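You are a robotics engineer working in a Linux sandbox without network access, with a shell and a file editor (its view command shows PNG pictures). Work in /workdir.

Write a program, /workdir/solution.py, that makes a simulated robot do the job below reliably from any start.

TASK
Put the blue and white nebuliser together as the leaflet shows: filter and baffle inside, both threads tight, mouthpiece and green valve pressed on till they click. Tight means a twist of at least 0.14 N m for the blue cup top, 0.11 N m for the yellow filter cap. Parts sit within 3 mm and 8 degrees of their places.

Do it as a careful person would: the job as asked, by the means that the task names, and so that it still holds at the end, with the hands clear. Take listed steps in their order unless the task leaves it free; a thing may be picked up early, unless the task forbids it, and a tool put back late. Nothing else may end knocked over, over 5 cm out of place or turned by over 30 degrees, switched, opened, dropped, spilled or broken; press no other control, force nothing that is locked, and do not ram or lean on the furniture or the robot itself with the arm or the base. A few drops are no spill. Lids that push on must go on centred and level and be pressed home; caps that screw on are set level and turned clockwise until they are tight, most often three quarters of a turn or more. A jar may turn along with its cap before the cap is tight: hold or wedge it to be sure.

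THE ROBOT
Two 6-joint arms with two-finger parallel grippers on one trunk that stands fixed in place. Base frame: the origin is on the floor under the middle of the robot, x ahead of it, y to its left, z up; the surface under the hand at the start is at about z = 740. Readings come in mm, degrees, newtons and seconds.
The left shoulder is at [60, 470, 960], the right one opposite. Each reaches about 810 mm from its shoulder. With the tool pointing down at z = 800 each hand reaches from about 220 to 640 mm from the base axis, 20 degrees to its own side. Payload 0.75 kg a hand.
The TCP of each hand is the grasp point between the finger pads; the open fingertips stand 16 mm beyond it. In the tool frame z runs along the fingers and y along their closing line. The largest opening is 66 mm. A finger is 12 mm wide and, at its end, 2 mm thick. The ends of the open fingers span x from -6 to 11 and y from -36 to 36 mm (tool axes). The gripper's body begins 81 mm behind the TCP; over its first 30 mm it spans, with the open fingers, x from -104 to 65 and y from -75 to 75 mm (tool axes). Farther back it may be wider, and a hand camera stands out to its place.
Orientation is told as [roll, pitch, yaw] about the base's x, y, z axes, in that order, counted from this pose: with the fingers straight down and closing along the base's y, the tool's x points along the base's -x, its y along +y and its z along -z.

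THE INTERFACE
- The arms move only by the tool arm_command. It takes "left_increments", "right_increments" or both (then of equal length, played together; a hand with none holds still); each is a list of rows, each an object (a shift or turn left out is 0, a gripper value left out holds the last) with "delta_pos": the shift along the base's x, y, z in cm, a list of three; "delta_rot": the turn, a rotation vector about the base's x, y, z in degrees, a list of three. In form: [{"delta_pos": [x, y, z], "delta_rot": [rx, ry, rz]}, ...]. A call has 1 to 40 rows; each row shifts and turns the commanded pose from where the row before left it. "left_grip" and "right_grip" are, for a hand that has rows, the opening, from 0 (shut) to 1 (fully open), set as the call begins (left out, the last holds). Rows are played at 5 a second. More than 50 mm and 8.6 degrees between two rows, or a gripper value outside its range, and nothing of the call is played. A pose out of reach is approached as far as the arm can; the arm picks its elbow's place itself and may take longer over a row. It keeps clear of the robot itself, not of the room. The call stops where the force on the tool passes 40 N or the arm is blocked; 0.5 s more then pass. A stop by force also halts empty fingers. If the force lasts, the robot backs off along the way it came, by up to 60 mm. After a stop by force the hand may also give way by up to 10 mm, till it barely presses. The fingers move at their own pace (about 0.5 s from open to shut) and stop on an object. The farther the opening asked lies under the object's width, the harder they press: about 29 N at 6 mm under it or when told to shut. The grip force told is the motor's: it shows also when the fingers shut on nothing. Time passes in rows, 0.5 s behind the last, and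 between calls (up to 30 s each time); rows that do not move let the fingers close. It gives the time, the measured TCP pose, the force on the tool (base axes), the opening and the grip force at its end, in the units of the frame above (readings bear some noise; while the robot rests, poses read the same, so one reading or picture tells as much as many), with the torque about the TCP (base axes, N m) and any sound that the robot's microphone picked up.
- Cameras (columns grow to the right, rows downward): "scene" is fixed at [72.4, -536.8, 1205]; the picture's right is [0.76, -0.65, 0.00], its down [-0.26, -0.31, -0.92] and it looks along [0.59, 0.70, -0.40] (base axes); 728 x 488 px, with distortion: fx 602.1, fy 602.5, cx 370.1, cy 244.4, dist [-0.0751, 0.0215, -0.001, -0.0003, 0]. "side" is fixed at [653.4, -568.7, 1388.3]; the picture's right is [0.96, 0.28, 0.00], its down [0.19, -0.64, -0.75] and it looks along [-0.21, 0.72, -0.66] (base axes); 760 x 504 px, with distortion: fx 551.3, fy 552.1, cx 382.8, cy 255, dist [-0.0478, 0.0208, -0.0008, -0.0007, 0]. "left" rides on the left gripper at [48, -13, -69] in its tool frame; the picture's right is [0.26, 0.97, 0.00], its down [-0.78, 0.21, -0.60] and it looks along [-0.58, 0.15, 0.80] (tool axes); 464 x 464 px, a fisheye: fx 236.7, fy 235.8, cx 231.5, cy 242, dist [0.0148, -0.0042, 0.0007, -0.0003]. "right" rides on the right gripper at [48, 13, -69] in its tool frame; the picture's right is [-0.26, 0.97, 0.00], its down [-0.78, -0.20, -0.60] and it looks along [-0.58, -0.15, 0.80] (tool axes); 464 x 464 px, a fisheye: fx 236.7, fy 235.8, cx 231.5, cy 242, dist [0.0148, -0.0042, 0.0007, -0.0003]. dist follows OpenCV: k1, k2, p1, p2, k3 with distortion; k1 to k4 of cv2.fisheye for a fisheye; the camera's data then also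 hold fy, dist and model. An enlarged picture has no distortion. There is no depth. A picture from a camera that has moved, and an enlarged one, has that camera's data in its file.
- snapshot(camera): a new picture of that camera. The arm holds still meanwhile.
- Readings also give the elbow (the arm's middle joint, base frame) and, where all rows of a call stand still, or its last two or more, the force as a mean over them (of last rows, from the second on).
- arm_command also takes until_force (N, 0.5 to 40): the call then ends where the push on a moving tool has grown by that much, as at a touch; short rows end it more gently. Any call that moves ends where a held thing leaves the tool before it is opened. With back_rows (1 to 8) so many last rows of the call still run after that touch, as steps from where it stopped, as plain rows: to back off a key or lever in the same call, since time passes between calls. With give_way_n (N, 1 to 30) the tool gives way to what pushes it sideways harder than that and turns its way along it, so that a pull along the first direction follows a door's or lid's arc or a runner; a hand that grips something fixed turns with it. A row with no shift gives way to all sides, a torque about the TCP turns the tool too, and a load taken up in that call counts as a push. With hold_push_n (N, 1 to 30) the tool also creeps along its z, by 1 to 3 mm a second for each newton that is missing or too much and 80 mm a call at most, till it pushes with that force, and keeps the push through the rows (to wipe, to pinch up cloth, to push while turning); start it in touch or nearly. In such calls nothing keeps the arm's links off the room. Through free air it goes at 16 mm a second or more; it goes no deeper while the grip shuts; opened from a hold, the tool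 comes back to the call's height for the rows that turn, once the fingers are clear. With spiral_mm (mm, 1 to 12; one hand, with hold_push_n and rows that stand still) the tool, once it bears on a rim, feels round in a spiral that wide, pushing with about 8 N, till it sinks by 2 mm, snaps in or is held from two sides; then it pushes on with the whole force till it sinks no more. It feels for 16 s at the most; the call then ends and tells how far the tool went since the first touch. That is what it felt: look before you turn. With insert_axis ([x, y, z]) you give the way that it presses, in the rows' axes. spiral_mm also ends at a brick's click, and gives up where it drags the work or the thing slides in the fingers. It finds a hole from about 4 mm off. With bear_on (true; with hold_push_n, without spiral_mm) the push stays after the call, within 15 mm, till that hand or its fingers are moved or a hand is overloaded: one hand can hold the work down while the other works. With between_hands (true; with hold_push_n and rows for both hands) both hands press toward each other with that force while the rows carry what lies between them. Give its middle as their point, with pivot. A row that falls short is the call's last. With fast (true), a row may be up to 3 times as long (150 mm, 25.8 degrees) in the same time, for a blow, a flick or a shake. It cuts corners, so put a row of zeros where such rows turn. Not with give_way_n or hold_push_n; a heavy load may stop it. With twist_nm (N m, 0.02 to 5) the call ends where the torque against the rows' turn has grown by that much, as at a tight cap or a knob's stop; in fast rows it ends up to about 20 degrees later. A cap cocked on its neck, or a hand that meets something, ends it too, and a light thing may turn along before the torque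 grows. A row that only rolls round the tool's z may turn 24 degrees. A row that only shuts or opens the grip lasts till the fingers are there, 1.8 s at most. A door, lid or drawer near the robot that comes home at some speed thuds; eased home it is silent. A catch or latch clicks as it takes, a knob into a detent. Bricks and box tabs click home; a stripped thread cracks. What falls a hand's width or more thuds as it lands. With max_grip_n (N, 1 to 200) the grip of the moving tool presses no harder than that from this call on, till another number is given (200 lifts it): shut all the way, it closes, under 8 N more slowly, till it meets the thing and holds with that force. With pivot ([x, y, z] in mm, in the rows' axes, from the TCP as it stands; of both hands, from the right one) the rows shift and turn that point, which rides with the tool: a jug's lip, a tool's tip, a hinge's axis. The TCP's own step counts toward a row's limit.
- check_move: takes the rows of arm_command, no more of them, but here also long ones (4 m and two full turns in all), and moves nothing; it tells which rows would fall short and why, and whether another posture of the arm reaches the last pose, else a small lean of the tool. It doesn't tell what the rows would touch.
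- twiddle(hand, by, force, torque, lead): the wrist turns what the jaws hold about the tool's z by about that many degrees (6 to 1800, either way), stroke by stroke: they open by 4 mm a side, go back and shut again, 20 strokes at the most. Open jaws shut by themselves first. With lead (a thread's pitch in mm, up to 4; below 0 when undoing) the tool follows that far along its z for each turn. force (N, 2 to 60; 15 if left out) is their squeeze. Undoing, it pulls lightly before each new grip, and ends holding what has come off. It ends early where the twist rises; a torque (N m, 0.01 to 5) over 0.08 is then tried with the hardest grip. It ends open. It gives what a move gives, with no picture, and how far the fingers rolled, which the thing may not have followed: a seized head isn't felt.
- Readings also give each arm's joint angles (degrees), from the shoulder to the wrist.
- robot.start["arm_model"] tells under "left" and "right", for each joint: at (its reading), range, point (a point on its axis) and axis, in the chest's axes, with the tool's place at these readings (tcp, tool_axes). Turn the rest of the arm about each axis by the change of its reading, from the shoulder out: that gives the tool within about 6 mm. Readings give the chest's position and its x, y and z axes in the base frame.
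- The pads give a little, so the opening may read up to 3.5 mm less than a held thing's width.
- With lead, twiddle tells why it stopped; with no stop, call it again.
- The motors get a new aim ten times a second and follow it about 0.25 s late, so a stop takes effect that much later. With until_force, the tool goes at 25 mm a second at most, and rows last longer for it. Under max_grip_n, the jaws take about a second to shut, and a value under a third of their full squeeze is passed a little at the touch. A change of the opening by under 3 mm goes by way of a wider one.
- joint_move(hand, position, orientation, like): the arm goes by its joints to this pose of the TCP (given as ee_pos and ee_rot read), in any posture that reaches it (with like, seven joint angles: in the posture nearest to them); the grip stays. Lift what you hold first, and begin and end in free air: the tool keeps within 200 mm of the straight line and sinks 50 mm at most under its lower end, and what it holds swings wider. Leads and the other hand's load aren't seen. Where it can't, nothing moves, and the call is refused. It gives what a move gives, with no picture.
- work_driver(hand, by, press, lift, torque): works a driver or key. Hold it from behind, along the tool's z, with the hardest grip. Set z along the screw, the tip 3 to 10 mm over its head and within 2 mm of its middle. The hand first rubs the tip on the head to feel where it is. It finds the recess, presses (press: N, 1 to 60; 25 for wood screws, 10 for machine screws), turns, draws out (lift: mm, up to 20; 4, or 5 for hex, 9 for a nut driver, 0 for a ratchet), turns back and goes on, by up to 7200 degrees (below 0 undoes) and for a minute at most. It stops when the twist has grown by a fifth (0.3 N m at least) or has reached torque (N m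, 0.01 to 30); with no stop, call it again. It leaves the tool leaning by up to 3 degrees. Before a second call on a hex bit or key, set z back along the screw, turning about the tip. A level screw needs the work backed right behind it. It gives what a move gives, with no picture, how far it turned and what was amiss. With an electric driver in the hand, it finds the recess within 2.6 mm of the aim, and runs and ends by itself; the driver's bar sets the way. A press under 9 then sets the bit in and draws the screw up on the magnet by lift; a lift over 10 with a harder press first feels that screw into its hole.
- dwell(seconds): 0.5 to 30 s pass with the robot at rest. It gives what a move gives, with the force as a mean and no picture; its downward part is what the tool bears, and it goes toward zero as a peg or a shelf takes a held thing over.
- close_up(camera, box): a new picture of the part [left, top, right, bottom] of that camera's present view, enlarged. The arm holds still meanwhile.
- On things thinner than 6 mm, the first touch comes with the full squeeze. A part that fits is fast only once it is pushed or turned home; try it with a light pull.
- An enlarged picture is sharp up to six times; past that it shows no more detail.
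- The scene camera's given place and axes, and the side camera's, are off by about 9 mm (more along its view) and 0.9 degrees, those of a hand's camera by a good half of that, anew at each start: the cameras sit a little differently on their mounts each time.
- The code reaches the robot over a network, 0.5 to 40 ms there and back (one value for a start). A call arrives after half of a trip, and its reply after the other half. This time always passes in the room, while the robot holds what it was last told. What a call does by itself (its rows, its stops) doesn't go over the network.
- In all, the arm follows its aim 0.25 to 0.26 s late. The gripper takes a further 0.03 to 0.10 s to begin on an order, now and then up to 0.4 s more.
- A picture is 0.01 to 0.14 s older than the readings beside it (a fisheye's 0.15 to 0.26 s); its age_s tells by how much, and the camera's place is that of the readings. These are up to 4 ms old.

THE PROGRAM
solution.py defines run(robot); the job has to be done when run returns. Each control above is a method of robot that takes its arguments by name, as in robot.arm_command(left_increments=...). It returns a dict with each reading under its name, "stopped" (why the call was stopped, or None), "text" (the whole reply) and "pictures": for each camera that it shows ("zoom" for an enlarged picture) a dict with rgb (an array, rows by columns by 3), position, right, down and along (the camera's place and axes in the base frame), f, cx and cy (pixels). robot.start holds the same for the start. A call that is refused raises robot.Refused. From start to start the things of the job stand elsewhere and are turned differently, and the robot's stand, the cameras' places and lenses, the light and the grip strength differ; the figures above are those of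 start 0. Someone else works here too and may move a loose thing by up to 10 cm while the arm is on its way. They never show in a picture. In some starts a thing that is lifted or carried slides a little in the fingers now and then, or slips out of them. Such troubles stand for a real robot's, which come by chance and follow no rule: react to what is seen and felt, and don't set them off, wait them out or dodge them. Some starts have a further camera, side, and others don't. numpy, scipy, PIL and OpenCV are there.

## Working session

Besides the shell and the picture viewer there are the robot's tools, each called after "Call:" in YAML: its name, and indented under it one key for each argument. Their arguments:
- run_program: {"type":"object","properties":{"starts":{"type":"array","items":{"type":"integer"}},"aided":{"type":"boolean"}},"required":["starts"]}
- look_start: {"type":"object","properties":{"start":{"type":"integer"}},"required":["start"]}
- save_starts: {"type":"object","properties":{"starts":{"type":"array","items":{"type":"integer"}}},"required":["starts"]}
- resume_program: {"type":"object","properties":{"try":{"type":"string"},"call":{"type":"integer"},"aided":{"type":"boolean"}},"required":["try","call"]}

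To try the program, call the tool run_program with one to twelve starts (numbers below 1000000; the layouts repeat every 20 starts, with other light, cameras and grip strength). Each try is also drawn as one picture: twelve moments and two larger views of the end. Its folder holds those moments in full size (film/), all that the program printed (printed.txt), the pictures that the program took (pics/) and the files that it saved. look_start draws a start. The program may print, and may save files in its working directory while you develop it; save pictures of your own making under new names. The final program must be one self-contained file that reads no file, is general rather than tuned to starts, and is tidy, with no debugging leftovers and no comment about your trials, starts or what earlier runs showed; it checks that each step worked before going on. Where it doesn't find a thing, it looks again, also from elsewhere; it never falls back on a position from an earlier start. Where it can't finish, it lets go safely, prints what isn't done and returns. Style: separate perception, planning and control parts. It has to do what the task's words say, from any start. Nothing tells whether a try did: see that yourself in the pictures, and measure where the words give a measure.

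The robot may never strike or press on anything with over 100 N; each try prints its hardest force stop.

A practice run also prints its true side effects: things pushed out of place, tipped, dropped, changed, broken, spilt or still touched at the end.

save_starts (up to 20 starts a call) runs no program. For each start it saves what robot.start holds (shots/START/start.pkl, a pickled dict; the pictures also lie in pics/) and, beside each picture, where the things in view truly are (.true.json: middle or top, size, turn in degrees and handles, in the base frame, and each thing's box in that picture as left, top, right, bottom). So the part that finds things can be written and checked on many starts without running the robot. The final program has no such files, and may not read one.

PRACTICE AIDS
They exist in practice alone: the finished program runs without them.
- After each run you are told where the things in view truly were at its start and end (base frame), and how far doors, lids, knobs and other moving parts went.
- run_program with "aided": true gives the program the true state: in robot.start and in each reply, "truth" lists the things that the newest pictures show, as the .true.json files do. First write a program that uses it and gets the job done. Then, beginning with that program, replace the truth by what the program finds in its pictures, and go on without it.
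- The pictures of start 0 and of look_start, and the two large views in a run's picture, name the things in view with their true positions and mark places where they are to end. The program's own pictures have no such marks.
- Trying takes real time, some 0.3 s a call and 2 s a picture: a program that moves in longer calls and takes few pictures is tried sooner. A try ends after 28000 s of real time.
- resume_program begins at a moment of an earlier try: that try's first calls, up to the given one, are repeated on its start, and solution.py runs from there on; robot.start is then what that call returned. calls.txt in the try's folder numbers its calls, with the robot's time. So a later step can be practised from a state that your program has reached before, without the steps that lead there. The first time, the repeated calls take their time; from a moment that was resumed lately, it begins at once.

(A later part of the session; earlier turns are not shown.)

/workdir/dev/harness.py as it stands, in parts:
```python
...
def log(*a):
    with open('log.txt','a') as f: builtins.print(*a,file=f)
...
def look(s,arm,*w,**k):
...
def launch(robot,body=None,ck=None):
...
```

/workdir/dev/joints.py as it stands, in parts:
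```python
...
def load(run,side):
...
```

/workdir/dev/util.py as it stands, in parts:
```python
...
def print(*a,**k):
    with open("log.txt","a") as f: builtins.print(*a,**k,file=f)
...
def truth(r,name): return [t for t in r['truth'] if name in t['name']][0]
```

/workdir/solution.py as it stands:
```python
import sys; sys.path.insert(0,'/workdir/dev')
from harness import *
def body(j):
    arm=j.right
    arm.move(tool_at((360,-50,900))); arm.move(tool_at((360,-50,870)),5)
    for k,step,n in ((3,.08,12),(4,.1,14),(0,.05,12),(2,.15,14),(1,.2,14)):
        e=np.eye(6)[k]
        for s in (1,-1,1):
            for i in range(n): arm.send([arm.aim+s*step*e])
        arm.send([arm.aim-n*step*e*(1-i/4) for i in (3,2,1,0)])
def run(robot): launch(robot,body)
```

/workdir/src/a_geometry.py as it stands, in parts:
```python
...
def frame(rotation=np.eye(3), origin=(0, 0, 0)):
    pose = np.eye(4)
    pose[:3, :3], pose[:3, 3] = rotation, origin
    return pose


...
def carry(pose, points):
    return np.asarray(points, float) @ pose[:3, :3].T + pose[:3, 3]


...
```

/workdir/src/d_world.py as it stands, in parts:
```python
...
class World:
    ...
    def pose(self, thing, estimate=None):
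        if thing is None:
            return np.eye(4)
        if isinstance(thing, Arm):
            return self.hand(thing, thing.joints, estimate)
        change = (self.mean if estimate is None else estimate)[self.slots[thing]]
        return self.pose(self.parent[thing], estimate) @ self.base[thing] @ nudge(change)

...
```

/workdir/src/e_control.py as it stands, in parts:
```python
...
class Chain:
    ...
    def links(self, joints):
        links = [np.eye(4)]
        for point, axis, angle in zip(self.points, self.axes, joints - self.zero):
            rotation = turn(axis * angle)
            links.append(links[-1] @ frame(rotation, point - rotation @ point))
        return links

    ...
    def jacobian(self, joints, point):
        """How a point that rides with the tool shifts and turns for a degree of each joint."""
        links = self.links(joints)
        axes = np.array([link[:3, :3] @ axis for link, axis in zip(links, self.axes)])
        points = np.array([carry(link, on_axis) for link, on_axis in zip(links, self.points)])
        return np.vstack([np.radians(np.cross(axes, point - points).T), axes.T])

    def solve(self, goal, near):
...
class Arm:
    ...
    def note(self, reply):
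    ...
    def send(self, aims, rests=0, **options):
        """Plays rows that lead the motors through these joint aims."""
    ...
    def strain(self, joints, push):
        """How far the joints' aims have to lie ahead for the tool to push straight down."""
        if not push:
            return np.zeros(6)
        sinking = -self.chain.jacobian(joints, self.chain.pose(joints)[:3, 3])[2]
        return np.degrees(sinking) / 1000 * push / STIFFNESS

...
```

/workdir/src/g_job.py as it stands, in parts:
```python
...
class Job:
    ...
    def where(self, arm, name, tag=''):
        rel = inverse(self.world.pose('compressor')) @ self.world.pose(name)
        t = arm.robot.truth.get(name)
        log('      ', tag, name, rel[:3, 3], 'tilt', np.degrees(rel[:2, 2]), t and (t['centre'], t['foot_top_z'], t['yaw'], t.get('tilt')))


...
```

```bash
cd /workdir; cat > /tmp/p.py <<'EOF'
import sys; sys.path.insert(0,'/workdir/dev')
from joints import *
import matplotlib
EOF
python3 /tmp/p.py; cat > /tmp/p.py <<'EOF'
import sys; sys.path.insert(0,'/workdir/dev')
from joints import *
ch,out=load('012_start3','right')
i0=2
for k,step,n in ((3,.08,12),(4,.1,14),(0,.05,12),(2,.15,14),(1,.2,14)):
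    seg=out[i0-1:i0+3*n+1]; i0+=3*n+1
    q0=seg[0][2]; J=ch.jacobian(q0,ch.pose(q0)[:3,3])[:3,k]; p0=np.array(seg[0][4]['right_ee_pos'])
    print('joint',k,'mm/deg',np.linalg.norm(J))
    for i,A,q,tau,r in seg:
        d=(np.array(r['right_ee_pos'])-p0); m=d@J/(J@J); a=A[-1][k]-seg[0][1][-1][k]
        print(i,'aim %.2f got %.2f lead %.2f'%(a,m,a-m),'dq',q-q0,'tau %.2f'%tau[k])
EOF
python3 /tmp/p.py
```

```text
joint 3 mm/deg 3.3238575383255142
2 aim 0.00 got 0.00 lead 0.00 dq [ 0.00  0.00  0.00  0.00  0.00  0.00] tau 0.11
3 aim 0.08 got 0.02 lead 0.06 dq [ 0.01  0.00  0.04  0.00 -0.04  0.01] tau -0.05
4 aim 0.16 got 0.03 lead 0.13 dq [ 0.01 -0.01  0.11  0.00 -0.09  0.01] tau -0.20
5 aim 0.24 got 0.02 lead 0.22 dq [ 0.01 -0.03  0.23  0.00 -0.20  0.01] tau -0.02
6 aim 0.32 got 0.08 lead 0.24 dq [ 0.02  0.02  0.22  0.02 -0.11  0.01] tau -0.08
7 aim 0.40 got 0.10 lead 0.29 dq [ 0.03  0.02  0.26  0.03 -0.14  0.02] tau 0.04
8 aim 0.48 got 0.11 lead 0.37 dq [ 0.03  0.00  0.32  0.03 -0.18  0.02] tau -0.16
9 aim 0.56 got 0.80 lead -0.24 dq [ 0.07 -0.03  0.42  0.61 -0.35 -0.02] tau -0.09
10 aim 0.64 got 0.80 lead -0.16 dq [ 0.06  0.08  0.26  0.64 -0.16 -0.04] tau 0.00
11 aim 0.72 got 0.80 lead -0.08 dq [ 0.06  0.06  0.32  0.64 -0.19 -0.04] tau -0.08
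12 aim 0.80 got 0.78 lead 0.01 dq [ 0.06  0.04  0.64  0.64 -0.49 -0.05] tau -0.03
13 aim 0.88 got 0.78 lead 0.09 dq [ 0.06  0.05  0.66  0.64 -0.52 -0.05] tau -0.01
14 aim 0.96 got 0.81 lead 0.15 dq [ 0.07  0.05  0.69  0.64 -0.55 -0.04] tau -0.07
15 aim 0.88 got 0.81 lead 0.07 dq [ 0.07  0.06  0.69  0.64 -0.56 -0.04] tau 0.08
16 aim 0.80 got 0.83 lead -0.04 dq [ 0.08  0.04  0.71  0.64 -0.57 -0.03] tau -0.09
17 aim 0.72 got 0.83 lead -0.11 dq [ 0.08  0.05  0.72  0.64 -0.59 -0.03] tau -0.16
18 aim 0.64 got 0.91 lead -0.27 dq [ 0.11  0.09  0.65  0.64 -0.56 -0.00] tau -0.13
19 aim 0.56 got 0.89 lead -0.33 dq [ 0.09  0.18  0.51  0.66 -0.36 -0.02] tau -0.07
20 aim 0.48 got 0.89 lead -0.41 dq [ 0.09  0.19  0.52  0.66 -0.38 -0.02] tau -0.18
21 aim 0.40 got 0.87 lead -0.47 dq [ 0.08  0.18  0.55  0.66 -0.40 -0.13] tau 0.22
22 aim 0.32 got 0.76 lead -0.45 dq [ 0.08  0.14  0.62  0.58 -0.49 -0.11] tau 0.13
23 aim 0.24 got 0.75 lead -0.51 dq [ 0.09  0.19  0.56  0.52 -0.39 -0.08] tau 0.15
24 aim 0.16 got 0.75 lead -0.59 dq [ 0.09  0.19  0.56  0.52 -0.41 -0.08] tau -0.06
25 aim 0.08 got 0.71 lead -0.63 dq [ 0.08  0.17  0.63  0.52 -0.45 -0.09] tau 0.10
26 aim 0.00 got 0.56 lead -0.56 dq [ 0.06  0.13  0.71  0.42 -0.55 -0.48] tau 0.12
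27 aim 0.08 got 0.41 lead -0.33 dq [ 0.06  0.15  0.69  0.28 -0.51 -0.44] tau -0.06
28 aim 0.16 got 0.41 lead -0.25 dq [ 0.06  0.15  0.69  0.28 -0.53 -0.44] tau 0.05
29 aim 0.24 got 0.43 lead -0.20 dq [ 0.06  0.15  0.72  0.28 -0.55 -0.33] tau 0.09
30 aim 0.32 got 0.43 lead -0.12 dq [ 0.06  0.15  0.72  0.28 -0.55 -0.33] tau 0.06
31 aim 0.40 got 0.53 lead -0.13 dq [ 0.07  0.17  0.68  0.36 -0.48 -0.36] tau -0.08
32 aim 0.48 got 0.52 lead -0.04 dq [ 0.06  0.20  0.63  0.36 -0.45 -0.36] tau -0.08
33 aim 0.56 got 0.52 lead 0.04 dq [ 0.06  0.20  0.63  0.36 -0.45 -0.36] tau -0.16
34 aim 0.64 got 0.52 lead 0.12 dq [ 0.06  0.19  0.62  0.36 -0.44 -0.36] tau -0.04
35 aim 0.72 got 0.54 lead 0.18 dq [ 0.07  0.22  0.60  0.36 -0.44 -0.35] tau 0.01
36 aim 0.80 got 0.54 lead 0.26 dq [ 0.07  0.22  0.60  0.36 -0.44 -0.35] tau -0.09
37 aim 0.88 got 0.83 lead 0.05 dq [ 0.12  0.23  0.58  0.52 -0.47  0.25] tau 0.14
38 aim 0.96 got 0.83 lead 0.13 dq [ 0.12  0.23  0.58  0.52 -0.47  0.25] tau -0.07
39 aim 0.00 got 0.70 lead -0.70 dq [ 0.13  0.24  0.57  0.37 -0.43 -0.19] tau -0.08
joint 4 mm/deg 3.485846054881564
39 aim 0.00 got 0.00 lead 0.00 dq [ 0.00  0.00  0.00  0.00  0.00  0.00] tau 0.18
40 aim 0.10 got 0.02 lead 0.08 dq [-0.01 -0.01  0.04  0.00 -0.03 -0.01] tau 0.00
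41 aim 0.20 got 0.01 lead 0.20 dq [-0.02  0.00  0.02 -0.00 -0.02 -0.02] tau 0.12
42 aim 0.30 got 0.40 lead -0.10 dq [-0.03  0.00 -0.14 -0.23  0.60 -0.06] tau 0.85
43 aim 0.41 got 0.40 lead 0.01 dq [-0.03  0.00 -0.14 -0.23  0.60 -0.06] tau 0.55
44 aim 0.51 got 0.40 lead 0.11 dq [-0.00  0.06 -0.24 -0.29  0.73 -0.02] tau -0.13
45 aim 0.61 got 0.40 lead 0.21 dq [-0.00  0.07 -0.24 -0.29  0.71 -0.02] tau -0.04
46 aim 0.71 got 0.49 lead 0.22 dq [ 0.01  0.03 -0.07 -0.29  0.59 -0.00] tau -0.35
47 aim 0.81 got 0.52 lead 0.30 dq [ 0.03  0.08 -0.14 -0.35  0.69  0.03] tau -0.28
48 aim 0.91 got 1.22 lead -0.30 dq [ 0.01  0.05 -0.05 -0.32  1.26 -0.00] tau 0.69
49 aim 1.01 got 1.20 lead -0.19 dq [ 0.00  0.05 -0.08 -0.32  1.29 -0.01] tau 0.57
50 aim 1.12 got 1.18 lead -0.06 dq [ 0.01  0.07 -0.11 -0.32  1.30 -0.00] tau 0.38
51 aim 1.22 got 1.16 lead 0.06 dq [ 0.00  0.08 -0.13 -0.32  1.31 -0.01] tau 0.37
52 aim 1.32 got 1.16 lead 0.16 dq [ 0.00  0.08 -0.13 -0.32  1.31 -0.01] tau 0.08
53 aim 1.42 got 1.38 lead 0.04 dq [-0.02  0.11  0.09 -0.29  1.21 -0.04] tau -0.48
54 aim 1.32 got 1.40 lead -0.08 dq [-0.01  0.11  0.12 -0.29  1.18 -0.03] tau -0.30
55 aim 1.22 got 1.42 lead -0.21 dq [-0.01  0.10  0.15 -0.29  1.16 -0.04] tau 0.33
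56 aim 1.12 got 1.40 lead -0.28 dq [-0.01  0.11  0.12 -0.29  1.17 -0.03] tau 0.18
57 aim 1.01 got 1.38 lead -0.37 dq [-0.02  0.12  0.09 -0.29  1.19 -0.04] tau 0.60
58 aim 0.91 got 1.36 lead -0.45 dq [-0.03  0.08  0.17 -0.23  1.08 -0.07] tau 0.54
59 aim 0.81 got 1.17 lead -0.35 dq [-0.02  0.08  0.18 -0.34  0.87 -0.03] tau 0.36
60 aim 0.71 got 1.14 lead -0.43 dq [-0.02  0.10  0.15 -0.34  0.88 -0.02] tau 0.51
61 aim 0.61 got 1.13 lead -0.52 dq [-0.02  0.10  0.12 -0.34  0.91 -0.03] tau 0.50
62 aim 0.51 got 1.10 lead -0.60 dq [-0.02  0.11  0.08 -0.34  0.94 -0.02] tau 0.49
63 aim 0.41 got 0.86 lead -0.46 dq [-0.02  0.17 -0.06 -0.36  0.89 -0.02] tau 0.65
64 aim 0.30 got 0.70 lead -0.40 dq [-0.01  0.14 -0.15 -0.39  0.85 -0.09] tau 0.88
65 aim 0.20 got 0.67 lead -0.46 dq [ 0.00  0.12 -0.12 -0.47  0.79 -0.05] tau 0.77
66 aim 0.10 got 0.63 lead -0.53 dq [ 0.00  0.15 -0.17 -0.47  0.82 -0.06] tau 0.59
67 aim -0.00 got 0.52 lead -0.52 dq [-0.02  0.16 -0.20 -0.41  0.75 -0.10] tau 0.71
68 aim 0.10 got 0.48 lead -0.38 dq [-0.02  0.18 -0.26 -0.41  0.79 -0.10] tau 0.46
69 aim 0.20 got 0.36 lead -0.16 dq [-0.01  0.17 -0.25 -0.43  0.64  0.02] tau 0.06
70 aim 0.30 got 0.36 lead -0.05 dq [-0.01  0.18 -0.24 -0.43  0.63  0.02] tau 0.28
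71 aim 0.41 got 0.27 lead 0.14 dq [ 0.01  0.19 -0.12 -0.46  0.36  0.05] tau -0.31
72 aim 0.51 got 0.34 lead 0.17 dq [ 0.00  0.18 -0.10 -0.37  0.41  0.01] tau 0.04
73 aim 0.61 got 0.34 lead 0.27 dq [ 0.00  0.19 -0.09 -0.37  0.39  0.01] tau 0.05
74 aim 0.71 got 0.60 lead 0.11 dq [ 0.00  0.13  0.10 -0.35  0.40  0.00] tau -0.34
75 aim 0.81 got 0.63 lead 0.18 dq [ 0.00  0.16  0.07 -0.26  0.46 -0.02] tau -0.43
76 aim 0.91 got 0.65 lead 0.26 dq [-0.00  0.15  0.10 -0.26  0.43 -0.03] tau -0.58
77 aim 1.01 got 0.69 lead 0.32 dq [-0.00  0.13  0.16 -0.26  0.40 -0.03] tau -0.40
78 aim 1.12 got 1.42 lead -0.31 dq [-0.02  0.21 -0.02 -0.28  1.36 -0.15] tau 0.60
79 aim 1.22 got 1.38 lead -0.17 dq [-0.05  0.17  0.02 -0.22  1.27 -0.20] tau 0.67
80 aim 1.32 got 1.36 lead -0.04 dq [-0.04  0.19 -0.01 -0.21  1.29 -0.19] tau 0.46
81 aim 1.42 got 1.36 lead 0.06 dq [-0.04  0.18 -0.01 -0.21  1.30 -0.19] tau -0.17
82 aim 0.00 got 0.56 lead -0.56 dq [-0.02  0.20 -0.05 -0.27  0.54 -0.14] tau 0.22
joint 0 mm/deg 8.890968447495997
82 aim 0.00 got 0.00 lead 0.00 dq [ 0.00  0.00  0.00  0.00  0.00  0.00] tau -0.87
83 aim 0.05 got -0.00 lead 0.05 dq [-0.00  0.03 -0.05 -0.00  0.02 -0.00] tau 0.03
84 aim 0.10 got -0.00 lead 0.10 dq [-0.00  0.03 -0.05 -0.00  0.02 -0.00] tau 0.10
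85 aim 0.15 got 0.00 lead 0.15 dq [ 0.04  0.00 -0.01 -0.08 -0.06  0.06] tau 0.13
86 aim 0.20 got 0.09 lead 0.11 dq [ 0.12 -0.01 -0.05 -0.08 -0.00  0.25] tau -0.27
87 aim 0.25 got 0.17 lead 0.08 dq [ 0.20  0.02 -0.10 -0.08  0.02  0.32] tau -0.26
88 aim 0.30 got 0.19 lead 0.11 dq [ 0.22  0.05 -0.12 -0.08  0.00  0.35] tau 0.03
89 aim 0.35 got 0.26 lead 0.08 dq [ 0.29  0.06 -0.13 -0.07  0.01  0.42] tau -0.40
90 aim 0.40 got 0.32 lead 0.07 dq [ 0.35  0.03 -0.10 -0.07  0.00  0.47] tau -0.13
91 aim 0.45 got 0.33 lead 0.12 dq [ 0.39  0.03 -0.11 -0.16 -0.05  0.34] tau 0.33
92 aim 0.50 got 0.43 lead 0.07 dq [ 0.49  0.09 -0.19 -0.16 -0.02  0.34] tau 0.02
93 aim 0.55 got 0.43 lead 0.12 dq [ 0.50  0.07 -0.13 -0.19 -0.20  0.36] tau -0.28
94 aim 0.60 got 0.53 lead 0.06 dq [ 0.60  0.07 -0.10 -0.19 -0.23  0.36] tau 0.07
95 aim 0.55 got 0.54 lead 0.01 dq [ 0.61  0.09 -0.13 -0.18 -0.22  0.37] tau -0.12
96 aim 0.50 got 0.54 lead -0.04 dq [ 0.59  0.03 -0.03 -0.12 -0.33  0.33] tau -0.15
97 aim 0.45 got 0.54 lead -0.09 dq [ 0.58  0.05 -0.09 -0.12 -0.31  0.33] tau 0.08
98 aim 0.40 got 0.54 lead -0.14 dq [ 0.58  0.05 -0.09 -0.13 -0.31  0.23] tau 0.29
99 aim 0.35 got 0.53 lead -0.18 dq [ 0.58  0.07 -0.11 -0.13 -0.30  0.22] tau 0.37
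100 aim 0.30 got 0.50 lead -0.21 dq [ 0.55  0.07 -0.12 -0.13 -0.29  0.19] tau -0.12
101 aim 0.25 got 0.49 lead -0.24 dq [ 0.54  0.07 -0.11 -0.13 -0.30  0.18] tau -0.18
102 aim 0.20 got 0.24 lead -0.04 dq [ 0.24  0.07 -0.05 -0.00 -0.52  0.14] tau 0.45
103 aim 0.15 got 0.21 lead -0.07 dq [ 0.22  0.05 -0.00 -0.00 -0.55  0.12] tau -0.03
104 aim 0.10 got 0.16 lead -0.06 dq [ 0.13  0.09 -0.07  0.08 -0.46  0.11] tau 0.06
105 aim 0.05 got 0.13 lead -0.08 dq [ 0.10  0.09 -0.04  0.08 -0.50  0.08] tau 0.01
106 aim 0.00 got 0.08 lead -0.08 dq [ 0.05  0.08 -0.01  0.08 -0.51  0.03] tau -0.20
107 aim 0.05 got 0.08 lead -0.03 dq [ 0.05  0.09 -0.00  0.08 -0.52  0.03] tau 0.26
108 aim 0.10 got 0.07 lead 0.03 dq [ 0.05  0.07  0.03  0.08 -0.54  0.02] tau 0.48
109 aim 0.15 got 0.08 lead 0.07 dq [ 0.05  0.09 -0.00  0.08 -0.52  0.03] tau 0.56
110 aim 0.20 got 0.08 lead 0.12 dq [ 0.05  0.09  0.00  0.08 -0.54  0.03] tau -0.15
111 aim 0.25 got 0.08 lead 0.17 dq [ 0.05  0.09  0.00  0.08 -0.54  0.03] tau 0.05
112 aim 0.30 got 0.09 lead 0.21 dq [ 0.06  0.08  0.02  0.08 -0.55  0.04] tau -0.33
113 aim 0.35 got 0.19 lead 0.16 dq [ 0.16  0.09  0.03  0.08 -0.56  0.13] tau 0.02
114 aim 0.40 got 0.20 lead 0.20 dq [ 0.17  0.05  0.10  0.08 -0.60  0.14] tau -0.12
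115 aim 0.45 got 0.30 lead 0.15 dq [ 0.31  0.06  0.07 -0.04 -0.41  0.13] tau 0.11
116 aim 0.50 got 0.30 lead 0.19 dq [ 0.32  0.08  0.04 -0.04 -0.39  0.13] tau -0.10
117 aim 0.55 got 0.41 lead 0.14 dq [ 0.42  0.09 -0.00 -0.04 -0.36  0.14] tau -0.18
118 aim 0.60 got 0.47 lead 0.12 dq [ 0.51  0.11 -0.04 -0.10 -0.27  0.25] tau -0.00
119 aim 0.00 got 0.14 lead -0.14 dq [ 0.12  0.13 -0.04  0.05 -0.31  0.21] tau -0.17
joint 2 mm/deg 7.122247254094886
119 aim 0.00 got 0.00 lead 0.00 dq [ 0.00  0.00  0.00  0.00  0.00  0.00] tau 0.30
120 aim 0.15 got 0.00 lead 0.15 dq [-0.02 -0.00  0.01 -0.00 -0.00 -0.02] tau -0.25
121 aim 0.30 got 0.00 lead 0.30 dq [-0.05  0.01  0.03 -0.09 -0.09 -0.12] tau -0.55
122 aim 0.46 got 0.06 lead 0.39 dq [-0.06 -0.03  0.16 -0.09 -0.19 -0.13] tau -0.76
123 aim 0.61 got 0.24 lead 0.36 dq [-0.04  0.00  0.28 -0.13 -0.12 -0.10] tau -0.44
124 aim 0.76 got 0.27 lead 0.49 dq [-0.06 -0.04  0.39  0.02 -0.20 -0.18] tau -0.54
125 aim 0.91 got 0.77 lead 0.14 dq [-0.06 -0.05  0.97  0.01 -0.42 -0.18] tau -1.05
126 aim 1.06 got 0.83 lead 0.24 dq [-0.06 -0.05  1.02  0.09 -0.41 -0.31] tau -0.11
127 aim 1.21 got 0.84 lead 0.37 dq [-0.07 -0.06  1.06  0.09 -0.43 -0.32] tau -0.81
128 aim 1.36 got 1.28 lead 0.09 dq [-0.06 -0.07  1.56  0.00 -0.64  0.02] tau -0.18
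129 aim 1.52 got 1.30 lead 0.22 dq [-0.08 -0.05  1.54 -0.05 -0.55  0.21] tau -0.40
130 aim 1.67 got 1.33 lead 0.33 dq [-0.07  0.00  1.46 -0.03 -0.39  0.11] tau -1.28
131 aim 1.82 got 1.80 lead 0.02 dq [-0.05 -0.06  1.86 -0.06 -0.01  0.12] tau 0.91
132 aim 1.97 got 1.82 lead 0.15 dq [-0.08 -0.04  1.84  0.03  0.06  0.06] tau 0.47
133 aim 2.12 got 1.82 lead 0.30 dq [-0.07 -0.10  1.98  0.00 -0.16  0.08] tau -0.97
134 aim 1.97 got 1.84 lead 0.13 dq [-0.08 -0.11  2.02  0.00 -0.19  0.07] tau -0.30
135 aim 1.82 got 1.85 lead -0.03 dq [-0.09 -0.04  1.89  0.03  0.00  0.06] tau 0.54
136 aim 1.67 got 1.82 lead -0.15 dq [-0.09 -0.07  1.94  0.00 -0.16  0.06] tau -0.67
137 aim 1.52 got 1.83 lead -0.31 dq [-0.08 -0.08  1.96  0.00 -0.17  0.07] tau 0.93
138 aim 1.36 got 1.61 lead -0.24 dq [-0.08 -0.01  1.71 -0.05 -0.26  0.10] tau -0.47
139 aim 1.21 got 1.56 lead -0.34 dq [-0.09 -0.07  1.80 -0.01 -0.52  0.08] tau 0.48
140 aim 1.06 got 1.41 lead -0.34 dq [-0.08 -0.07  1.57 -0.01 -0.29  0.09] tau 0.98
141 aim 0.91 got 1.23 lead -0.32 dq [-0.09 -0.06  1.30 -0.01 -0.02  0.09] tau 0.87
142 aim 0.76 got 1.00 lead -0.24 dq [-0.07 -0.07  1.22 -0.02 -0.43  0.12] tau -0.32
143 aim 0.61 got 0.99 lead -0.38 dq [-0.06 -0.05  1.19 -0.02 -0.42  0.12] tau 0.75
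144 aim 0.46 got 0.89 lead -0.44 dq [-0.04 -0.11  1.13 -0.10 -0.36  0.17] tau 1.44
145 aim 0.30 got 0.51 lead -0.21 dq [-0.05 -0.10  0.65 -0.07 -0.11  0.16] tau 0.77
146 aim 0.15 got 0.32 lead -0.17 dq [-0.06 -0.03  0.28 -0.07  0.19  0.16] tau 0.91
147 aim -0.00 got 0.07 lead -0.07 dq [-0.05 -0.07  0.29 -0.10 -0.42  0.18] tau -0.91
148 aim 0.15 got 0.13 lead 0.02 dq [-0.07 -0.05  0.26  0.00 -0.21  0.03] tau 0.18
149 aim 0.30 got 0.16 lead 0.15 dq [-0.07 -0.07  0.32  0.00 -0.24  0.03] tau -0.21
150 aim 0.46 got 0.35 lead 0.11 dq [-0.07 -0.08  0.50 -0.04 -0.20  0.03] tau -0.78
151 aim 0.61 got 0.49 lead 0.11 dq [-0.08 -0.03  0.62 -0.10 -0.29  0.04] tau -0.31
152 aim 0.76 got 0.56 lead 0.20 dq [-0.09 -0.06  0.68 -0.07 -0.18  0.03] tau 0.60
153 aim 0.91 got 0.57 lead 0.34 dq [-0.09 -0.05  0.69 -0.07 -0.20  0.03] tau -0.24
154 aim 1.06 got 0.83 lead 0.23 dq [-0.08 -0.05  1.01 -0.05 -0.38  0.02] tau -0.20
155 aim 1.21 got 0.85 lead 0.36 dq [-0.07 -0.06  1.06 -0.05 -0.42  0.03] tau -1.04
156 aim 1.36 got 1.21 lead 0.15 dq [-0.07 -0.09  1.45 -0.06 -0.42  0.02] tau -0.17
157 aim 1.52 got 1.27 lead 0.24 dq [-0.06 -0.06  1.39 -0.09 -0.17  0.14] tau 0.20
158 aim 1.67 got 1.27 lead 0.40 dq [-0.06 -0.06  1.39 -0.09 -0.17  0.14] tau -0.60
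159 aim 1.82 got 1.73 lead 0.09 dq [-0.07 -0.06  1.94 -0.05 -0.44  0.00] tau -0.02
160 aim 1.97 got 1.86 lead 0.11 dq [-0.05 -0.02  2.03 -0.02 -0.43  0.02] tau -1.17
161 aim 2.12 got 1.98 lead 0.14 dq [-0.08 -0.05  2.19 -0.08 -0.48  0.10] tau -0.93
162 aim -0.00 got 0.20 lead -0.20 dq [-0.06 -0.14  0.36 -0.12 -0.06  0.08] tau 0.98
joint 1 mm/deg 9.053608293953094
162 aim 0.00 got 0.00 lead 0.00 dq [ 0.00  0.00  0.00  0.00  0.00  0.00] tau 0.66
163 aim 0.19 got -0.01 lead 0.21 dq [-0.00  0.02 -0.06 -0.00  0.04 -0.00] tau -0.18
164 aim 0.39 got -0.03 lead 0.42 dq [-0.01  0.11 -0.20  0.04 -0.13 -0.02] tau -0.16
165 aim 0.58 got -0.02 lead 0.61 dq [ 0.02  0.07 -0.13  0.04 -0.16  0.01] tau -0.34
166 aim 0.78 got 0.32 lead 0.46 dq [-0.04  0.44 -0.21  0.13  0.10 -0.09] tau 0.13
167 aim 0.97 got 0.34 lead 0.63 dq [-0.04  0.51 -0.27  0.13  0.10 -0.08] tau -0.53
168 aim 1.17 got 0.50 lead 0.67 dq [-0.00  0.60 -0.13  0.09 -0.42 -0.04] tau -0.58
169 aim 1.36 got 0.86 lead 0.50 dq [-0.04  0.94 -0.12  0.12 -0.12 -0.10] tau -0.03
170 aim 1.56 got 0.88 lead 0.67 dq [-0.06  1.00 -0.16  0.18 -0.22 -0.13] tau -0.48
171 aim 1.75 got 1.05 lead 0.70 dq [-0.03  1.14 -0.11  0.12 -0.33 -0.09] tau -0.62
172 aim 1.94 got 1.22 lead 0.72 dq [-0.05  1.33 -0.13  0.14 -0.36 -0.12] tau -0.60
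173 aim 2.14 got 1.46 lead 0.68 dq [-0.02  1.50 -0.03  0.11 -0.41 -0.09] tau -0.10
174 aim 2.33 got 1.56 lead 0.77 dq [-0.05  1.62 -0.06  0.13 -0.36 -0.13] tau -0.72
175 aim 2.53 got 1.79 lead 0.73 dq [-0.02  1.86 -0.07  0.10 -0.37 -0.09] tau -0.83
176 aim 2.72 got 2.05 lead 0.67 dq [-0.02  1.95  0.22  0.13 -0.61 -0.01] tau -0.77
177 aim 2.53 got 2.10 lead 0.42 dq [-0.05  1.99  0.21  0.17 -0.37 -0.06] tau 0.23
178 aim 2.33 got 2.01 lead 0.33 dq [-0.03  2.07 -0.10  0.13  0.09 -0.03] tau 0.43
179 aim 2.14 got 1.93 lead 0.21 dq [-0.04  1.98 -0.07  0.14 -0.22 -0.14] tau -0.16
180 aim 1.94 got 1.93 lead 0.01 dq [-0.03  2.03 -0.14  0.08 -0.11 -0.10] tau 0.43
181 aim 1.75 got 1.90 lead -0.15 dq [-0.00  2.07 -0.29  0.04  0.22 -0.07] tau 0.13
182 aim 1.56 got 1.90 lead -0.34 dq [-0.03  2.06 -0.24  0.14 -0.12 -0.13] tau 0.47
183 aim 1.36 got 1.90 lead -0.54 dq [-0.01  2.03 -0.22  0.08 -0.04 -0.09] tau 0.84
184 aim 1.17 got 1.87 lead -0.71 dq [-0.02  2.05 -0.28  0.08  0.01 -0.09] tau 0.61
185 aim 0.97 got 1.79 lead -0.82 dq [-0.05  1.97 -0.26  0.12 -0.14 -0.13] tau -0.38
186 aim 0.78 got 1.78 lead -1.00 dq [-0.01  1.96 -0.28  0.03 -0.18 -0.06] tau 0.03
187 aim 0.58 got 1.62 lead -1.04 dq [-0.03  1.86 -0.37  0.09 -0.07 -0.09] tau 0.10
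188 aim 0.39 got 1.58 lead -1.20 dq [-0.00  1.70 -0.18  0.03 -0.02 -0.05] tau 0.75
189 aim 0.19 got 1.34 lead -1.14 dq [-0.03  1.51 -0.28  0.13 -0.04 -0.11] tau 0.33
190 aim 0.00 got 1.09 lead -1.09 dq [-0.04  1.31 -0.36  0.11  0.11 -0.10] tau 1.01
191 aim 0.19 got 1.07 lead -0.87 dq [-0.02  1.22 -0.23  0.08 -0.07 -0.07] tau -0.05
192 aim 0.39 got 1.06 lead -0.67 dq [-0.04  1.26 -0.33  0.11  0.13 -0.09] tau 0.37
193 aim 0.58 got 1.04 lead -0.46 dq [-0.04  1.25 -0.35  0.11  0.16 -0.09] tau 0.19
194 aim 0.78 got 1.11 lead -0.34 dq [-0.01  1.23 -0.15  0.06 -0.30 -0.05] tau -0.20
195 aim 0.97 got 1.11 lead -0.14 dq [-0.03  1.22 -0.14  0.06 -0.30  0.03] tau -0.10
196 aim 1.17 got 1.13 lead 0.03 dq [-0.03  1.25 -0.20  0.14  0.15  0.00] tau 0.34
197 aim 1.36 got 1.12 lead 0.24 dq [-0.03  1.21 -0.13  0.17 -0.10 -0.01] tau -0.45
198 aim 1.56 got 1.21 lead 0.35 dq [-0.02  1.26 -0.06  0.15 -0.37  0.01] tau -0.48
199 aim 1.75 got 1.23 lead 0.52 dq [-0.02  1.22  0.04  0.11 -0.20  0.02] tau 0.34
200 aim 1.94 got 1.36 lead 0.59 dq [-0.00  1.43 -0.10  0.14 -0.13  0.02] tau -0.45
201 aim 2.14 got 1.72 lead 0.42 dq [-0.05  1.69  0.08  0.18 -0.29 -0.05] tau 0.67
202 aim 2.33 got 1.73 lead 0.60 dq [-0.05  1.70  0.08  0.18 -0.31 -0.05] tau -0.26
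203 aim 2.53 got 2.13 lead 0.40 dq [-0.05  2.12  0.04  0.17 -0.32 -0.06] tau 0.45
204 aim 2.72 got 2.14 lead 0.59 dq [-0.05  2.14  0.02  0.17 -0.32 -0.06] tau -0.76
205 aim -0.00 got 1.27 lead -1.27 dq [-0.04  1.27  0.03  0.25 -0.26 -0.15] tau 0.35Traceback (most recent call last):
  File "/tmp/p.py", line 3, in <module>
    import matplotlib
ModuleNotFoundError: No module named 'matplotlib'
```

```bash
cd /workdir; ls runs/007_start3 runs/007_start6; cat runs/007_start3/solution.py | head -50; cat > /tmp/p.py <<'EOF'
import sys; sys.path.insert(0,'/workdir/dev')
from joints import *
from scipy.optimize import least_squares
ch,out=load('011_start3','right')
rows=[];pq=None
for i,A,q,tau,r in out:
    if pq is not None and len(A)>2 and not 18<=i<=28:
        L=ch.links(q); P=np.array([carry(l,p) for l,p in zip(L,ch.points)])
        g1=np.linalg.norm((P[4]-P[1])[:2]); g2=np.linalg.norm((P[4]-P[2])[:2])
        d=np.where((abs(q-pq)>.8)&(np.sign(A[-1]-A[-2])==np.sign(q-pq)),np.sign(q-pq),0)
        rows.append((i,A[-1],q,d,g1,g2))
    pq=q
def leads(x): return [ch.solve(frame(ch.pose(a)[:3,:3],ch.pose(a)[:3,3]+x[:3]),a)-q for i,a,q,d,g1,g2 in rows]
def res(x):
    o=[]
    for l,(i,a,q,d,g1,g2) in zip(leads(x),rows):
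        m=d*x[3:9]+x[9:15]; m[1]+=x[15]*(g1-500)/100; m[2]+=x[16]*(g2-280)/100
        o.append((l-m)*(d!=0))
    return np.r_[np.concatenate(o),x[:3]/20]
s=least_squares(res,np.zeros(17),diff_step=None,x_scale=1,loss='soft_l1',f_scale=.2,jac=lambda x:np.array([(res(x+.05*e)-res(x-.05*e))/.1 for e in np.eye(17)]).T)
print(s.x)
for l,r,e in zip(leads(s.x),rows,res(s.x)[:-3].reshape(-1,6)): print(r[0],r[3].astype(int),l,'res',e,'%.0f %.0f q2 %.0f'%(r[4],r[5],r[2][2]))
EOF
python3 /tmp/p.py
```

```text
runs/007_start3:
calls.txt
film
film.png
log.pkl
log.txt
pics
printed.txt
solution.py

runs/007_start6:
calls.txt
film
film.png
log.pkl
log.txt
pics
printed.txt
solution.py
import sys; sys.path.insert(0,'/workdir/dev')
from util import *
def run(robot):
    w=W(robot); rng=np.random.default_rng(1)
    for h,s in(('left',1),('right',-1)):
        r=w.joint_move(hand=h,position=[400,s*120,930],orientation=[0,0,0]); show(r,h); print(r['text'])
        w.cmd[h]=[np.array([400.,s*120,930]),rotm([0,0,0])]
        for c in([400,s*60,900],[500,s*220,880],[300,s*300,950]):
            for i in range(22):
                a=[25,25,10,4][i%4]
                goto(w,h,np.array(c)+rng.uniform(-a,a,3),rng.uniform(-a,a,3)/6)
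                if i%6==5: w.dwell(seconds=3)
    dump()
[ 1.02  2.34  7.45  0.13  0.92  0.30  0.02  0.17  0.09  0.09 -0.83 -1.01  0.12  0.40  0.39 -0.22  0.24]
13 [ 1  1 -1  0  1  1] [ 0.35  0.11 -1.63 -0.00  0.62  0.68] res [ 0.13  0.06 -0.35 -0.00  0.05  0.20] 523 295 q2 63
16 [-1  1 -1  1 -1 -1] [-0.03 -0.13 -1.11 -0.05  0.29  0.61] res [ 0.02 -0.11  0.16 -0.18  0.06  0.31] 550 295 q2 55
29 [ 0  1 -1  1  1  1] [ 0.00  0.15 -1.48  0.17  0.58  0.53] res [-0.00  0.04 -0.19  0.03  0.00  0.05] 496 285 q2 76
32 [-1  0  0  1  0 -1] [-0.22  0.03 -1.27  0.28  0.45 -0.15] res [-0.17  0.00 -0.00  0.14  0.00 -0.45] 497 286 q2 75
35 [-1  1 -1  0 -1 -1] [ 0.01 -0.00 -1.25 -0.17 -0.11  0.27] res [ 0.05 -0.07  0.07 -0.00 -0.34 -0.03] 512 275 q2 74
38 [ 0  1  1  0 -1  0] [ 0.25  0.22 -0.89 -0.14  0.34  0.57] res [ 0.00  0.14 -0.14 -0.00  0.12  0.00] 510 261 q2 76
41 [ 0  1 -1  0 -1  0] [ 0.10  0.16 -1.44  0.06  0.32  0.33] res [ 0.00  0.09 -0.09 -0.00  0.09 -0.00] 516 262 q2 74
42 [ 0  1  1  0  0  0] [ 0.09 -0.03 -0.63 -0.00  0.14  0.50] res [ 0.00 -0.10  0.13 -0.00 -0.00  0.00] 514 257 q2 75
49 [ 0 -1 -1  0  1  0] [ 0.08 -1.85 -1.36 -0.08  0.63  0.64] res [-0.00 -0.06 -0.02 -0.00  0.05  0.00] 517 266 q2 74
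52 [ 0 -1 -1  0  1  0] [ 0.13 -1.83 -1.31 -0.22  0.45  0.42] res [ 0.00 -0.04 -0.01 -0.00 -0.13  0.00] 518 286 q2 69
53 [ 1  0  0 -1  0  1] [ 0.03  0.33 -1.82  0.10  1.02  0.25] res [-0.19  0.00 -0.00  0.00  0.00 -0.23] 512 284 q2 72
56 [ 0  1  1  1 -1 -1] [-0.03  0.01 -0.63  0.18  0.21  0.35] res [-0.00 -0.06  0.08  0.04 -0.02  0.06] 512 280 q2 73
59 [ 0  0  0  0 -1  1] [ 0.20  0.16 -0.72 -0.16  0.05  0.39] res [ 0.00  0.00  0.00 -0.00 -0.17 -0.09] 512 279 q2 73
66 [ 0  0  0  0  0  0] [ 0.13 -0.14 -0.51 -0.18 -0.16  0.22] res [ 0.00  0.00  0.00 -0.00 -0.00 -0.00] 514 277 q2 73
78 [ 0 -1 -1  0  1  0] [ 0.09 -1.86 -1.12 -0.06  0.34  0.54] res [ 0.00 -0.08  0.18 -0.00 -0.24  0.00] 515 284 q2 71
81 [-1  0  0  1  0 -1] [-0.05 -0.05 -1.22  0.10  0.56  0.47] res [-0.00  0.00 -0.00 -0.04  0.00  0.18] 496 283 q2 76
82 [-1  1 -1  0  1 -1] [ 0.03 -0.01 -1.31 -0.26  0.54  0.09] res [ 0.07  0.08 -0.05 -0.00 -0.04 -0.21] 584 298 q2 38
85 [ 0  1  1  0 -1  0] [ 0.38  0.05 -0.70 -0.34  0.22  0.37] res [ 0.00  0.14 -0.02 -0.00 -0.00 -0.00] 583 293 q2 42
88 [ 0  1 -1  0 -1  1] [ 0.25 -0.49 -0.50 -0.13  0.09  0.38] res [ 0.00 -0.40  0.78 -0.00 -0.14 -0.10] 587 293 q2 40
89 [ 0  0  1  0  0  0] [ 0.22 -0.37 -0.92  0.02  0.41  0.27] res [ 0.00  0.00 -0.23 -0.00  0.00 -0.00] 584 289 q2 42
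90 [ 0  0  0  0  0  0] [ 0.23 -1.69 -1.64  0.16  0.97  0.34] res [ 0.00 -0.00 -0.00  0.00  0.00 -0.00] 584 290 q2 42
96 [ 0 -1 -1  0  1  0] [ 0.20 -1.88 -1.42 -0.09  0.85  0.53] res [ 0.00  0.06 -0.15 -0.00  0.27  0.00] 587 295 q2 39
99 [ 0  0 -1  0  1  0] [ 0.11 -0.23 -1.18  0.03  0.62  0.26] res [ 0.00  0.00  0.08 -0.00  0.05 -0.00] 589 299 q2 26
100 [ 1 -1  1  0 -1  1] [ 0.24 -1.65 -0.60  0.29  0.29  0.66] res [ 0.03  0.13  0.10  0.00  0.06  0.18] 513 283 q2 72
103 [ 0  0  0  0 -1  0] [ 0.06 -1.71 -0.57  0.27  0.26  0.48] res [-0.00 -0.00  0.00  0.00  0.03  0.00] 513 284 q2 72
106 [ 0  0  0  0 -1  0] [ 0.28  0.02 -0.42  0.21  0.03  0.10] res [ 0.00  0.00  0.00  0.00 -0.19 -0.00] 512 282 q2 72
113 [ 0  0  1  0 -1  0] [ 0.15  0.08 -0.69  0.37  0.39  0.43] res [ 0.00  0.00  0.02  0.00  0.16  0.00] 511 278 q2 73
114 [ 0  0  0  0 -1  0] [ 0.14  0.05 -0.69 -0.07  0.37  0.31] res [ 0.00  0.00  0.00 -0.00  0.14 -0.00] 511 276 q2 74
```

```bash
cd /workdir; cat > solution.py <<'EOF'
import sys; sys.path.insert(0,'/workdir/dev')
from harness import *
def body(j):
    arm=j.right; R=arm.robot
    log(arm.joints)
    arm.send([arm.aim-arm.strain(arm.joints,5)])
    for i in range(34):
        arm.send([arm.aim+np.array([0,0,0,0,0,6*np.sign(arm.chain.jacobian(arm.joints,np.zeros(3))[5,5])*-1])*k for k in (.5,1,1.5)],1)
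        log(arm.joints, R.truth.get('cap'))
        if abs(arm.torque[2])>.25: break
    j.look(arm)
def run(robot): launch(robot,body,'/workdir/runs/011_start3/ck_cap_on.pkl')
EOF
```

```text
(no output)
```

Call:
resume_program:
  try: "011_start3"
  call: 124
  aided: true

```text
start 3: the program ran to its end; ended at 150 s after 15 calls; force stops 0; side effects: neb filter cap is still touched; picture: runs/013_start3/film.png
truly, at the start (base frame, mm): nebuliser compressor middle [525.0, -7.0, 776.0], turned -87.0 degrees; white air filter middle [505.0, -205.0, 756.0], turned -90.0 degrees; medicine cup middle [591.0, 153.0, 775.0], turned -91.0 degrees; orange baffle middle [509.0, 155.0, 769.0], turned -91.0 degrees; yellow filter cap middle [585.0, -205.0, 757.0], turned -90.0 degrees; blue cup top middle [511.0, 248.0, 764.0], turned -91.0 degrees; white mouthpiece middle [588.0, 246.0, 765.0], turned -91.0 degrees; green valve cap middle [552.0, 202.0, 752.0], turned -91.0 degrees; air filter tray middle [545.0, -205.0, 746.0], turned -90.0 degrees; nebuliser parts tray middle [552.0, 202.0, 748.0], turned -91.0 degrees
truly, at the end (base frame, mm): nebuliser compressor middle [364.0, -2.0, 776.0], turned -102.0 degrees; white air filter middle [362.0, -52.0, 814.0], turned -90.0 degrees; medicine cup middle [591.0, 153.0, 775.0], turned -91.0 degrees; orange baffle middle [509.0, 155.0, 769.0], turned -91.0 degrees; yellow filter cap middle [361.0, -53.0, 820.0], turned 153.0 degrees; blue cup top middle [511.0, 248.0, 764.0], turned -91.0 degrees; white mouthpiece middle [588.0, 246.0, 765.0], turned -91.0 degrees; green valve cap middle [552.0, 202.0, 752.0], turned -91.0 degrees; air filter tray middle [546.0, -206.0, 746.0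], turned -90.0 degrees; nebuliser parts tray middle [552.0, 202.0, 748.0], turned -91.0 degrees
^^^^^^^^^^^^^^^^^^^^^^^^^^^^^^^^^^^^^^^^^^^^^^^^^^^^^^^^^^^^^^^^^^^^^^^^^^^^^^^^^^^^^^
  File "/workdir/dev/neb.py", line 753, in note
    self.joints = self.chain.solve(frame(rotation, reply[side + '_ee_pos']),
                  ~~~~~~~~~~~~~~~~^^^^^^^^^^^^^^^^^^^^^^^^^^^^^^^^^^^^^^^^^^
                                   np.array(reply[side + '_joint angles'])[MOVING_JOINTS])
                                   ^^^^^^^^^^^^^^^^^^^^^^^^^^^^^^^^^^^^^^^^^^^^^^^^^^^^^^^
  File "/workdir/dev/neb.py", line 732, in solve
    raise Trouble('a pose is out of reach')
neb.Trouble: a pose is out of reach
```

```bash
cd /workdir; cat runs/013_start3/log.txt | cut -c1-420 | head -40
```

```text
[53.9 39.5 74.2  1.5 64.8 55.2]
  #125 131.2 r 1 [360.5, -49.8, 833.5] [2.0, 0.2, -2.0] F [-1.3, -1.5, 3.7] T [0.19, -0.09, -0.02] w 30.8 32.8  
  #126 132.5 r 4 [360.4, -50.0, 833.3] [1.6, 0.2, -10.9] F [-2.9, -3.7, 5.4] T [0.39, 0.0, 0.03] w 30.8 32.7  
[54.1 39.6 74.1  1.  65.  64.5] {'name': 'yellow filter cap', 'centre': [361.0, -53.0, 821.0], 'size': [32.0, 32.0, 27.0], 'yaw': -98.0, 'tilt': 0, 'foot_top_z': [807.0, 834.0]}
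  #127 133.9 r 4 [360.4, -50.2, 833.2] [1.5, 0.2, -19.8] F [-0.1, -0.7, 11.3] T [-0.09, 0.26, 0.04] w 30.8 32.9  
[54.2 39.5 74.2  0.7 64.9 73.6] {'name': 'yellow filter cap', 'centre': [361.0, -53.0, 821.0], 'size': [32.0, 32.0, 27.0], 'yaw': -107.0, 'tilt': 0, 'foot_top_z': [807.0, 834.0]}
  #128 135.3 r 4 [360.4, -50.6, 833.3] [1.2, 0.2, -29.0] F [-0.9, -2.4, 7.4] T [0.05, 0.08, 0.05] w 30.8 32.8  
[54.2 39.6 74.   0.4 65.2 83. ] {'name': 'yellow filter cap', 'centre': [361.0, -53.0, 820.0], 'size': [32.0, 32.0, 27.0], 'yaw': -116.0, 'tilt': 0, 'foot_top_z': [807.0, 834.0]}
  #129 136.7 r 4 [360.3, -50.8, 833.2] [1.1, 0.3, -37.5] F [-1.4, -3.4, 6.5] T [-0.08, 0.14, 0.04] w 30.8 32.9  
[54.3 39.6 74.   0.3 65.2 91.6] {'name': 'yellow filter cap', 'centre': [361.0, -53.0, 820.0], 'size': [32.0, 32.0, 27.0], 'yaw': -125.0, 'tilt': 0, 'foot_top_z': [807.0, 834.0]}
  #130 138.0 r 4 [360.0, -51.0, 833.1] [0.8, 0.2, -46.4] F [-2.5, -2.6, 6.5] T [-0.02, 0.08, 0.05] w 30.8 32.9  
[ 54.4  39.7  73.8   0.1  65.6 100.7] {'name': 'yellow filter cap', 'centre': [361.0, -53.0, 820.0], 'size': [32.0, 32.0, 27.0], 'yaw': -134.0, 'tilt': 0, 'foot_top_z': [807.0, 834.0]}
  #131 139.4 r 4 [359.7, -51.0, 832.8] [0.6, 0.0, -55.8] F [-3.5, -4.7, 4.2] T [0.13, 0.1, 0.04] w 30.8 33.0  
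[ 54.5  39.9  73.6  -0.2  66.  110.3] {'name': 'yellow filter cap', 'centre': [361.0, -53.0, 820.0], 'size': [32.0, 32.0, 27.0], 'yaw': -143.0, 'tilt': 0, 'foot_top_z': [807.0, 834.0]}
  #132 140.7 r 4 [359.4, -51.1, 832.7] [0.6, -0.1, -64.6] F [-2.6, -3.8, 4.7] T [0.06, 0.25, -0.01] w 30.8 33.0  
[ 54.6  39.9  73.5  -0.4  66.  119.3] {'name': 'yellow filter cap', 'centre': [361.0, -53.0, 820.0], 'size': [32.0, 32.0, 27.0], 'yaw': -152.0, 'tilt': 0, 'foot_top_z': [807.0, 834.0]}
  #133 142.1 r 4 [359.2, -51.1, 832.5] [0.2, -0.4, -73.5] F [-3.6, -4.2, 5.4] T [0.14, 0.19, 0.03] w 30.8 32.8  
[ 54.6  40.3  72.9  -0.4  66.9 128.2] {'name': 'yellow filter cap', 'centre': [361.0, -53.0, 820.0], 'size': [32.0, 32.0, 27.0], 'yaw': -161.0, 'tilt': 0, 'foot_top_z': [807.0, 834.0]}
  #134 143.4 r 4 [358.8, -51.1, 832.4] [0.1, -0.7, -82.6] F [-4.7, -5.8, 6.1] T [0.18, 0.11, 0.02] w 30.8 33.2  
[ 54.7  40.5  72.5  -0.6  67.4 137.5] {'name': 'yellow filter cap', 'centre': [361.0, -53.0, 820.0], 'size': [32.0, 32.0, 27.0], 'yaw': -170.0, 'tilt': 0, 'foot_top_z': [807.0, 834.0]}
  #135 144.8 r 4 [358.5, -51.1, 832.2] [0.0, -0.9, -91.5] F [-4.1, -4.5, 5.6] T [0.09, 0.28, 0.03] w 30.8 33.3  
[ 54.7  40.7  72.2  -0.5  67.8 146.3] {'name': 'yellow filter cap', 'centre': [361.0, -53.0, 820.0], 'size': [32.0, 32.0, 27.0], 'yaw': -178.0, 'tilt': 0, 'foot_top_z': [807.0, 834.0]}
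  #136 146.1 r 4 [358.3, -51.1, 832.1] [0.0, -1.0, -100.8] F [-2.9, -3.7, 5.6] T [0.1, 0.29, 0.02] w 30.8 32.6  
[ 54.7  40.8  72.1  -0.4  68.  155.6] {'name': 'yellow filter cap', 'centre': [361.0, -53.0, 820.0], 'size': [32.0, 32.0, 27.0], 'yaw': 172.0, 'tilt': 0, 'foot_top_z': [806.0, 834.0]}
  #137 147.6 r 4 [358.3, -50.9, 831.9] [0.0, -1.4, -109.6] F [-4.6, -5.7, 4.6] T [0.14, -0.02, 0.02] w 30.8 33.4  
[ 54.7  41.1  71.4  -0.4  68.7 164.4] {'name': 'yellow filter cap', 'centre': [361.0, -52.0, 820.0], 'size': [32.0, 32.0, 27.0], 'yaw': 164.0, 'tilt': 0, 'foot_top_z': [806.0, 833.0]}
  #138 148.9 r 4 [358.2, -50.7, 831.8] [0.0, -1.7, -118.1] F [-2.1, -2.0, 8.1] T [-0.21, 0.08, 0.05] w 30.8 33.0  
[ 54.7  41.4  71.   -0.2  69.3 172.8] {'name': 'yellow filter cap', 'centre': [361.0, -53.0, 820.0], 'size': [32.0, 32.0, 27.0], 'yaw': 155.0, 'tilt': 0, 'foot_top_z': [806.0, 833.0]}
  #139 149.9 r 4 [358.3, -50.7, 831.8] [-0.1, -1.7, -120.3] F [-1.4, 0.5, 9.0] T [-0.18, 0.13, 0.03] w 30.8 32.8  ['right hand out of reach, approached as far as the arm can: row 2 (row 2: joint 6 at its end (1 is at the shoulder); short by 2.0 mm and 4.0 degrees)']
Traceback (most recent call last):
  File "/workdir/dev/harness.py", line 64, in launch
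    body(job) if body else job.run()
    ~~~~^^^^^
  File "solution.py", line 8, in body
    arm.send([arm.aim+np.array([0,0,0,0,0,6*np.sign(arm.chain.jacobian(arm.joints,np.zeros(3))[5,5])*-1])*k for k in (.5,1,1.5)],1)
    ~~~~~~~~^^^^^^^^^^^^^^^^^^^^^^^^^^^^^^^^^^^^^^^^^^^^^^^^^^^^^^^^^^^^^^^^^^^^^^^^^^^^^^^^^^^^^^^^^^^^^^^^^^^^^^^^^^^^^^^^^^^^^^^
  File "/workdir/dev/neb.py", line 774, in send
    self.note(self.robot.arm_command(**{self.side + '_increments': rows[first:first + 40]}, **options))
    ~~~~~~~~~^^^^^^^^^^^^^^^^^^^^^^^^^^^^^^^^^^^^^^^^^^^^^^^^^^^^^^^^^^^^^^^^^^^^^^^^^^^^^^^^^^^^^^^^^^
  File "/workdir/dev/neb.py", line 753, in note
```

```bash
cd /workdir; cat > solution.py <<'EOF'
import sys; sys.path.insert(0,'/workdir/dev')
from harness import *
def body(j):
    arm=j.right; R=arm.robot
    arm.send([arm.aim-arm.strain(arm.joints,5)])
    for i in range(2):
        r=R.twiddle(hand='right',by=900,lead=2,torque=.15); log(r['text'][:1500]); log(R.truth.get('cap'))
    arm.note(r); j.look(arm)
def run(robot): launch(robot,body,'/workdir/runs/011_start3/ck_cap_on.pkl')
EOF
```

```text
(no output)
```

Call:
resume_program:
  try: "011_start3"
  call: 124
  aided: true

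```text
start 3: the program ran to its end; ended at 243 s after 5 calls; force stops 0; side effects: none; picture: runs/014_start3/film.png
truly, at the start (base frame, mm): nebuliser compressor middle [525.0, -7.0, 776.0], turned -87.0 degrees; white air filter middle [505.0, -205.0, 756.0], turned -90.0 degrees; medicine cup middle [591.0, 153.0, 775.0], turned -91.0 degrees; orange baffle middle [509.0, 155.0, 769.0], turned -91.0 degrees; yellow filter cap middle [585.0, -205.0, 757.0], turned -90.0 degrees; blue cup top middle [511.0, 248.0, 764.0], turned -91.0 degrees; white mouthpiece middle [588.0, 246.0, 765.0], turned -91.0 degrees; green valve cap middle [552.0, 202.0, 752.0], turned -91.0 degrees; air filter tray middle [545.0, -205.0, 746.0], turned -90.0 degrees; nebuliser parts tray middle [552.0, 202.0, 748.0], turned -91.0 degrees
truly, at the end (base frame, mm): nebuliser compressor middle [365.0, -2.0, 776.0], turned -102.0 degrees; medicine cup middle [591.0, 153.0, 775.0], turned -91.0 degrees; orange baffle middle [509.0, 155.0, 769.0], turned -91.0 degrees; yellow filter cap middle [362.0, -52.0, 816.0], turned -86.0 degrees; blue cup top middle [511.0, 248.0, 764.0], turned -91.0 degrees; white mouthpiece middle [588.0, 246.0, 765.0], turned -91.0 degrees; green valve cap middle [552.0, 202.0, 752.0], turned -91.0 degrees; air filter tray middle [546.0, -206.0, 746.0], turned -90.0 degrees; nebuliser parts tray middle [552.0, 202.0, 748.0], turned -91.0 degrees; nebuliser leaflet middle [822.0, -32.0, 873.0], turned -84.0 degrees
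```

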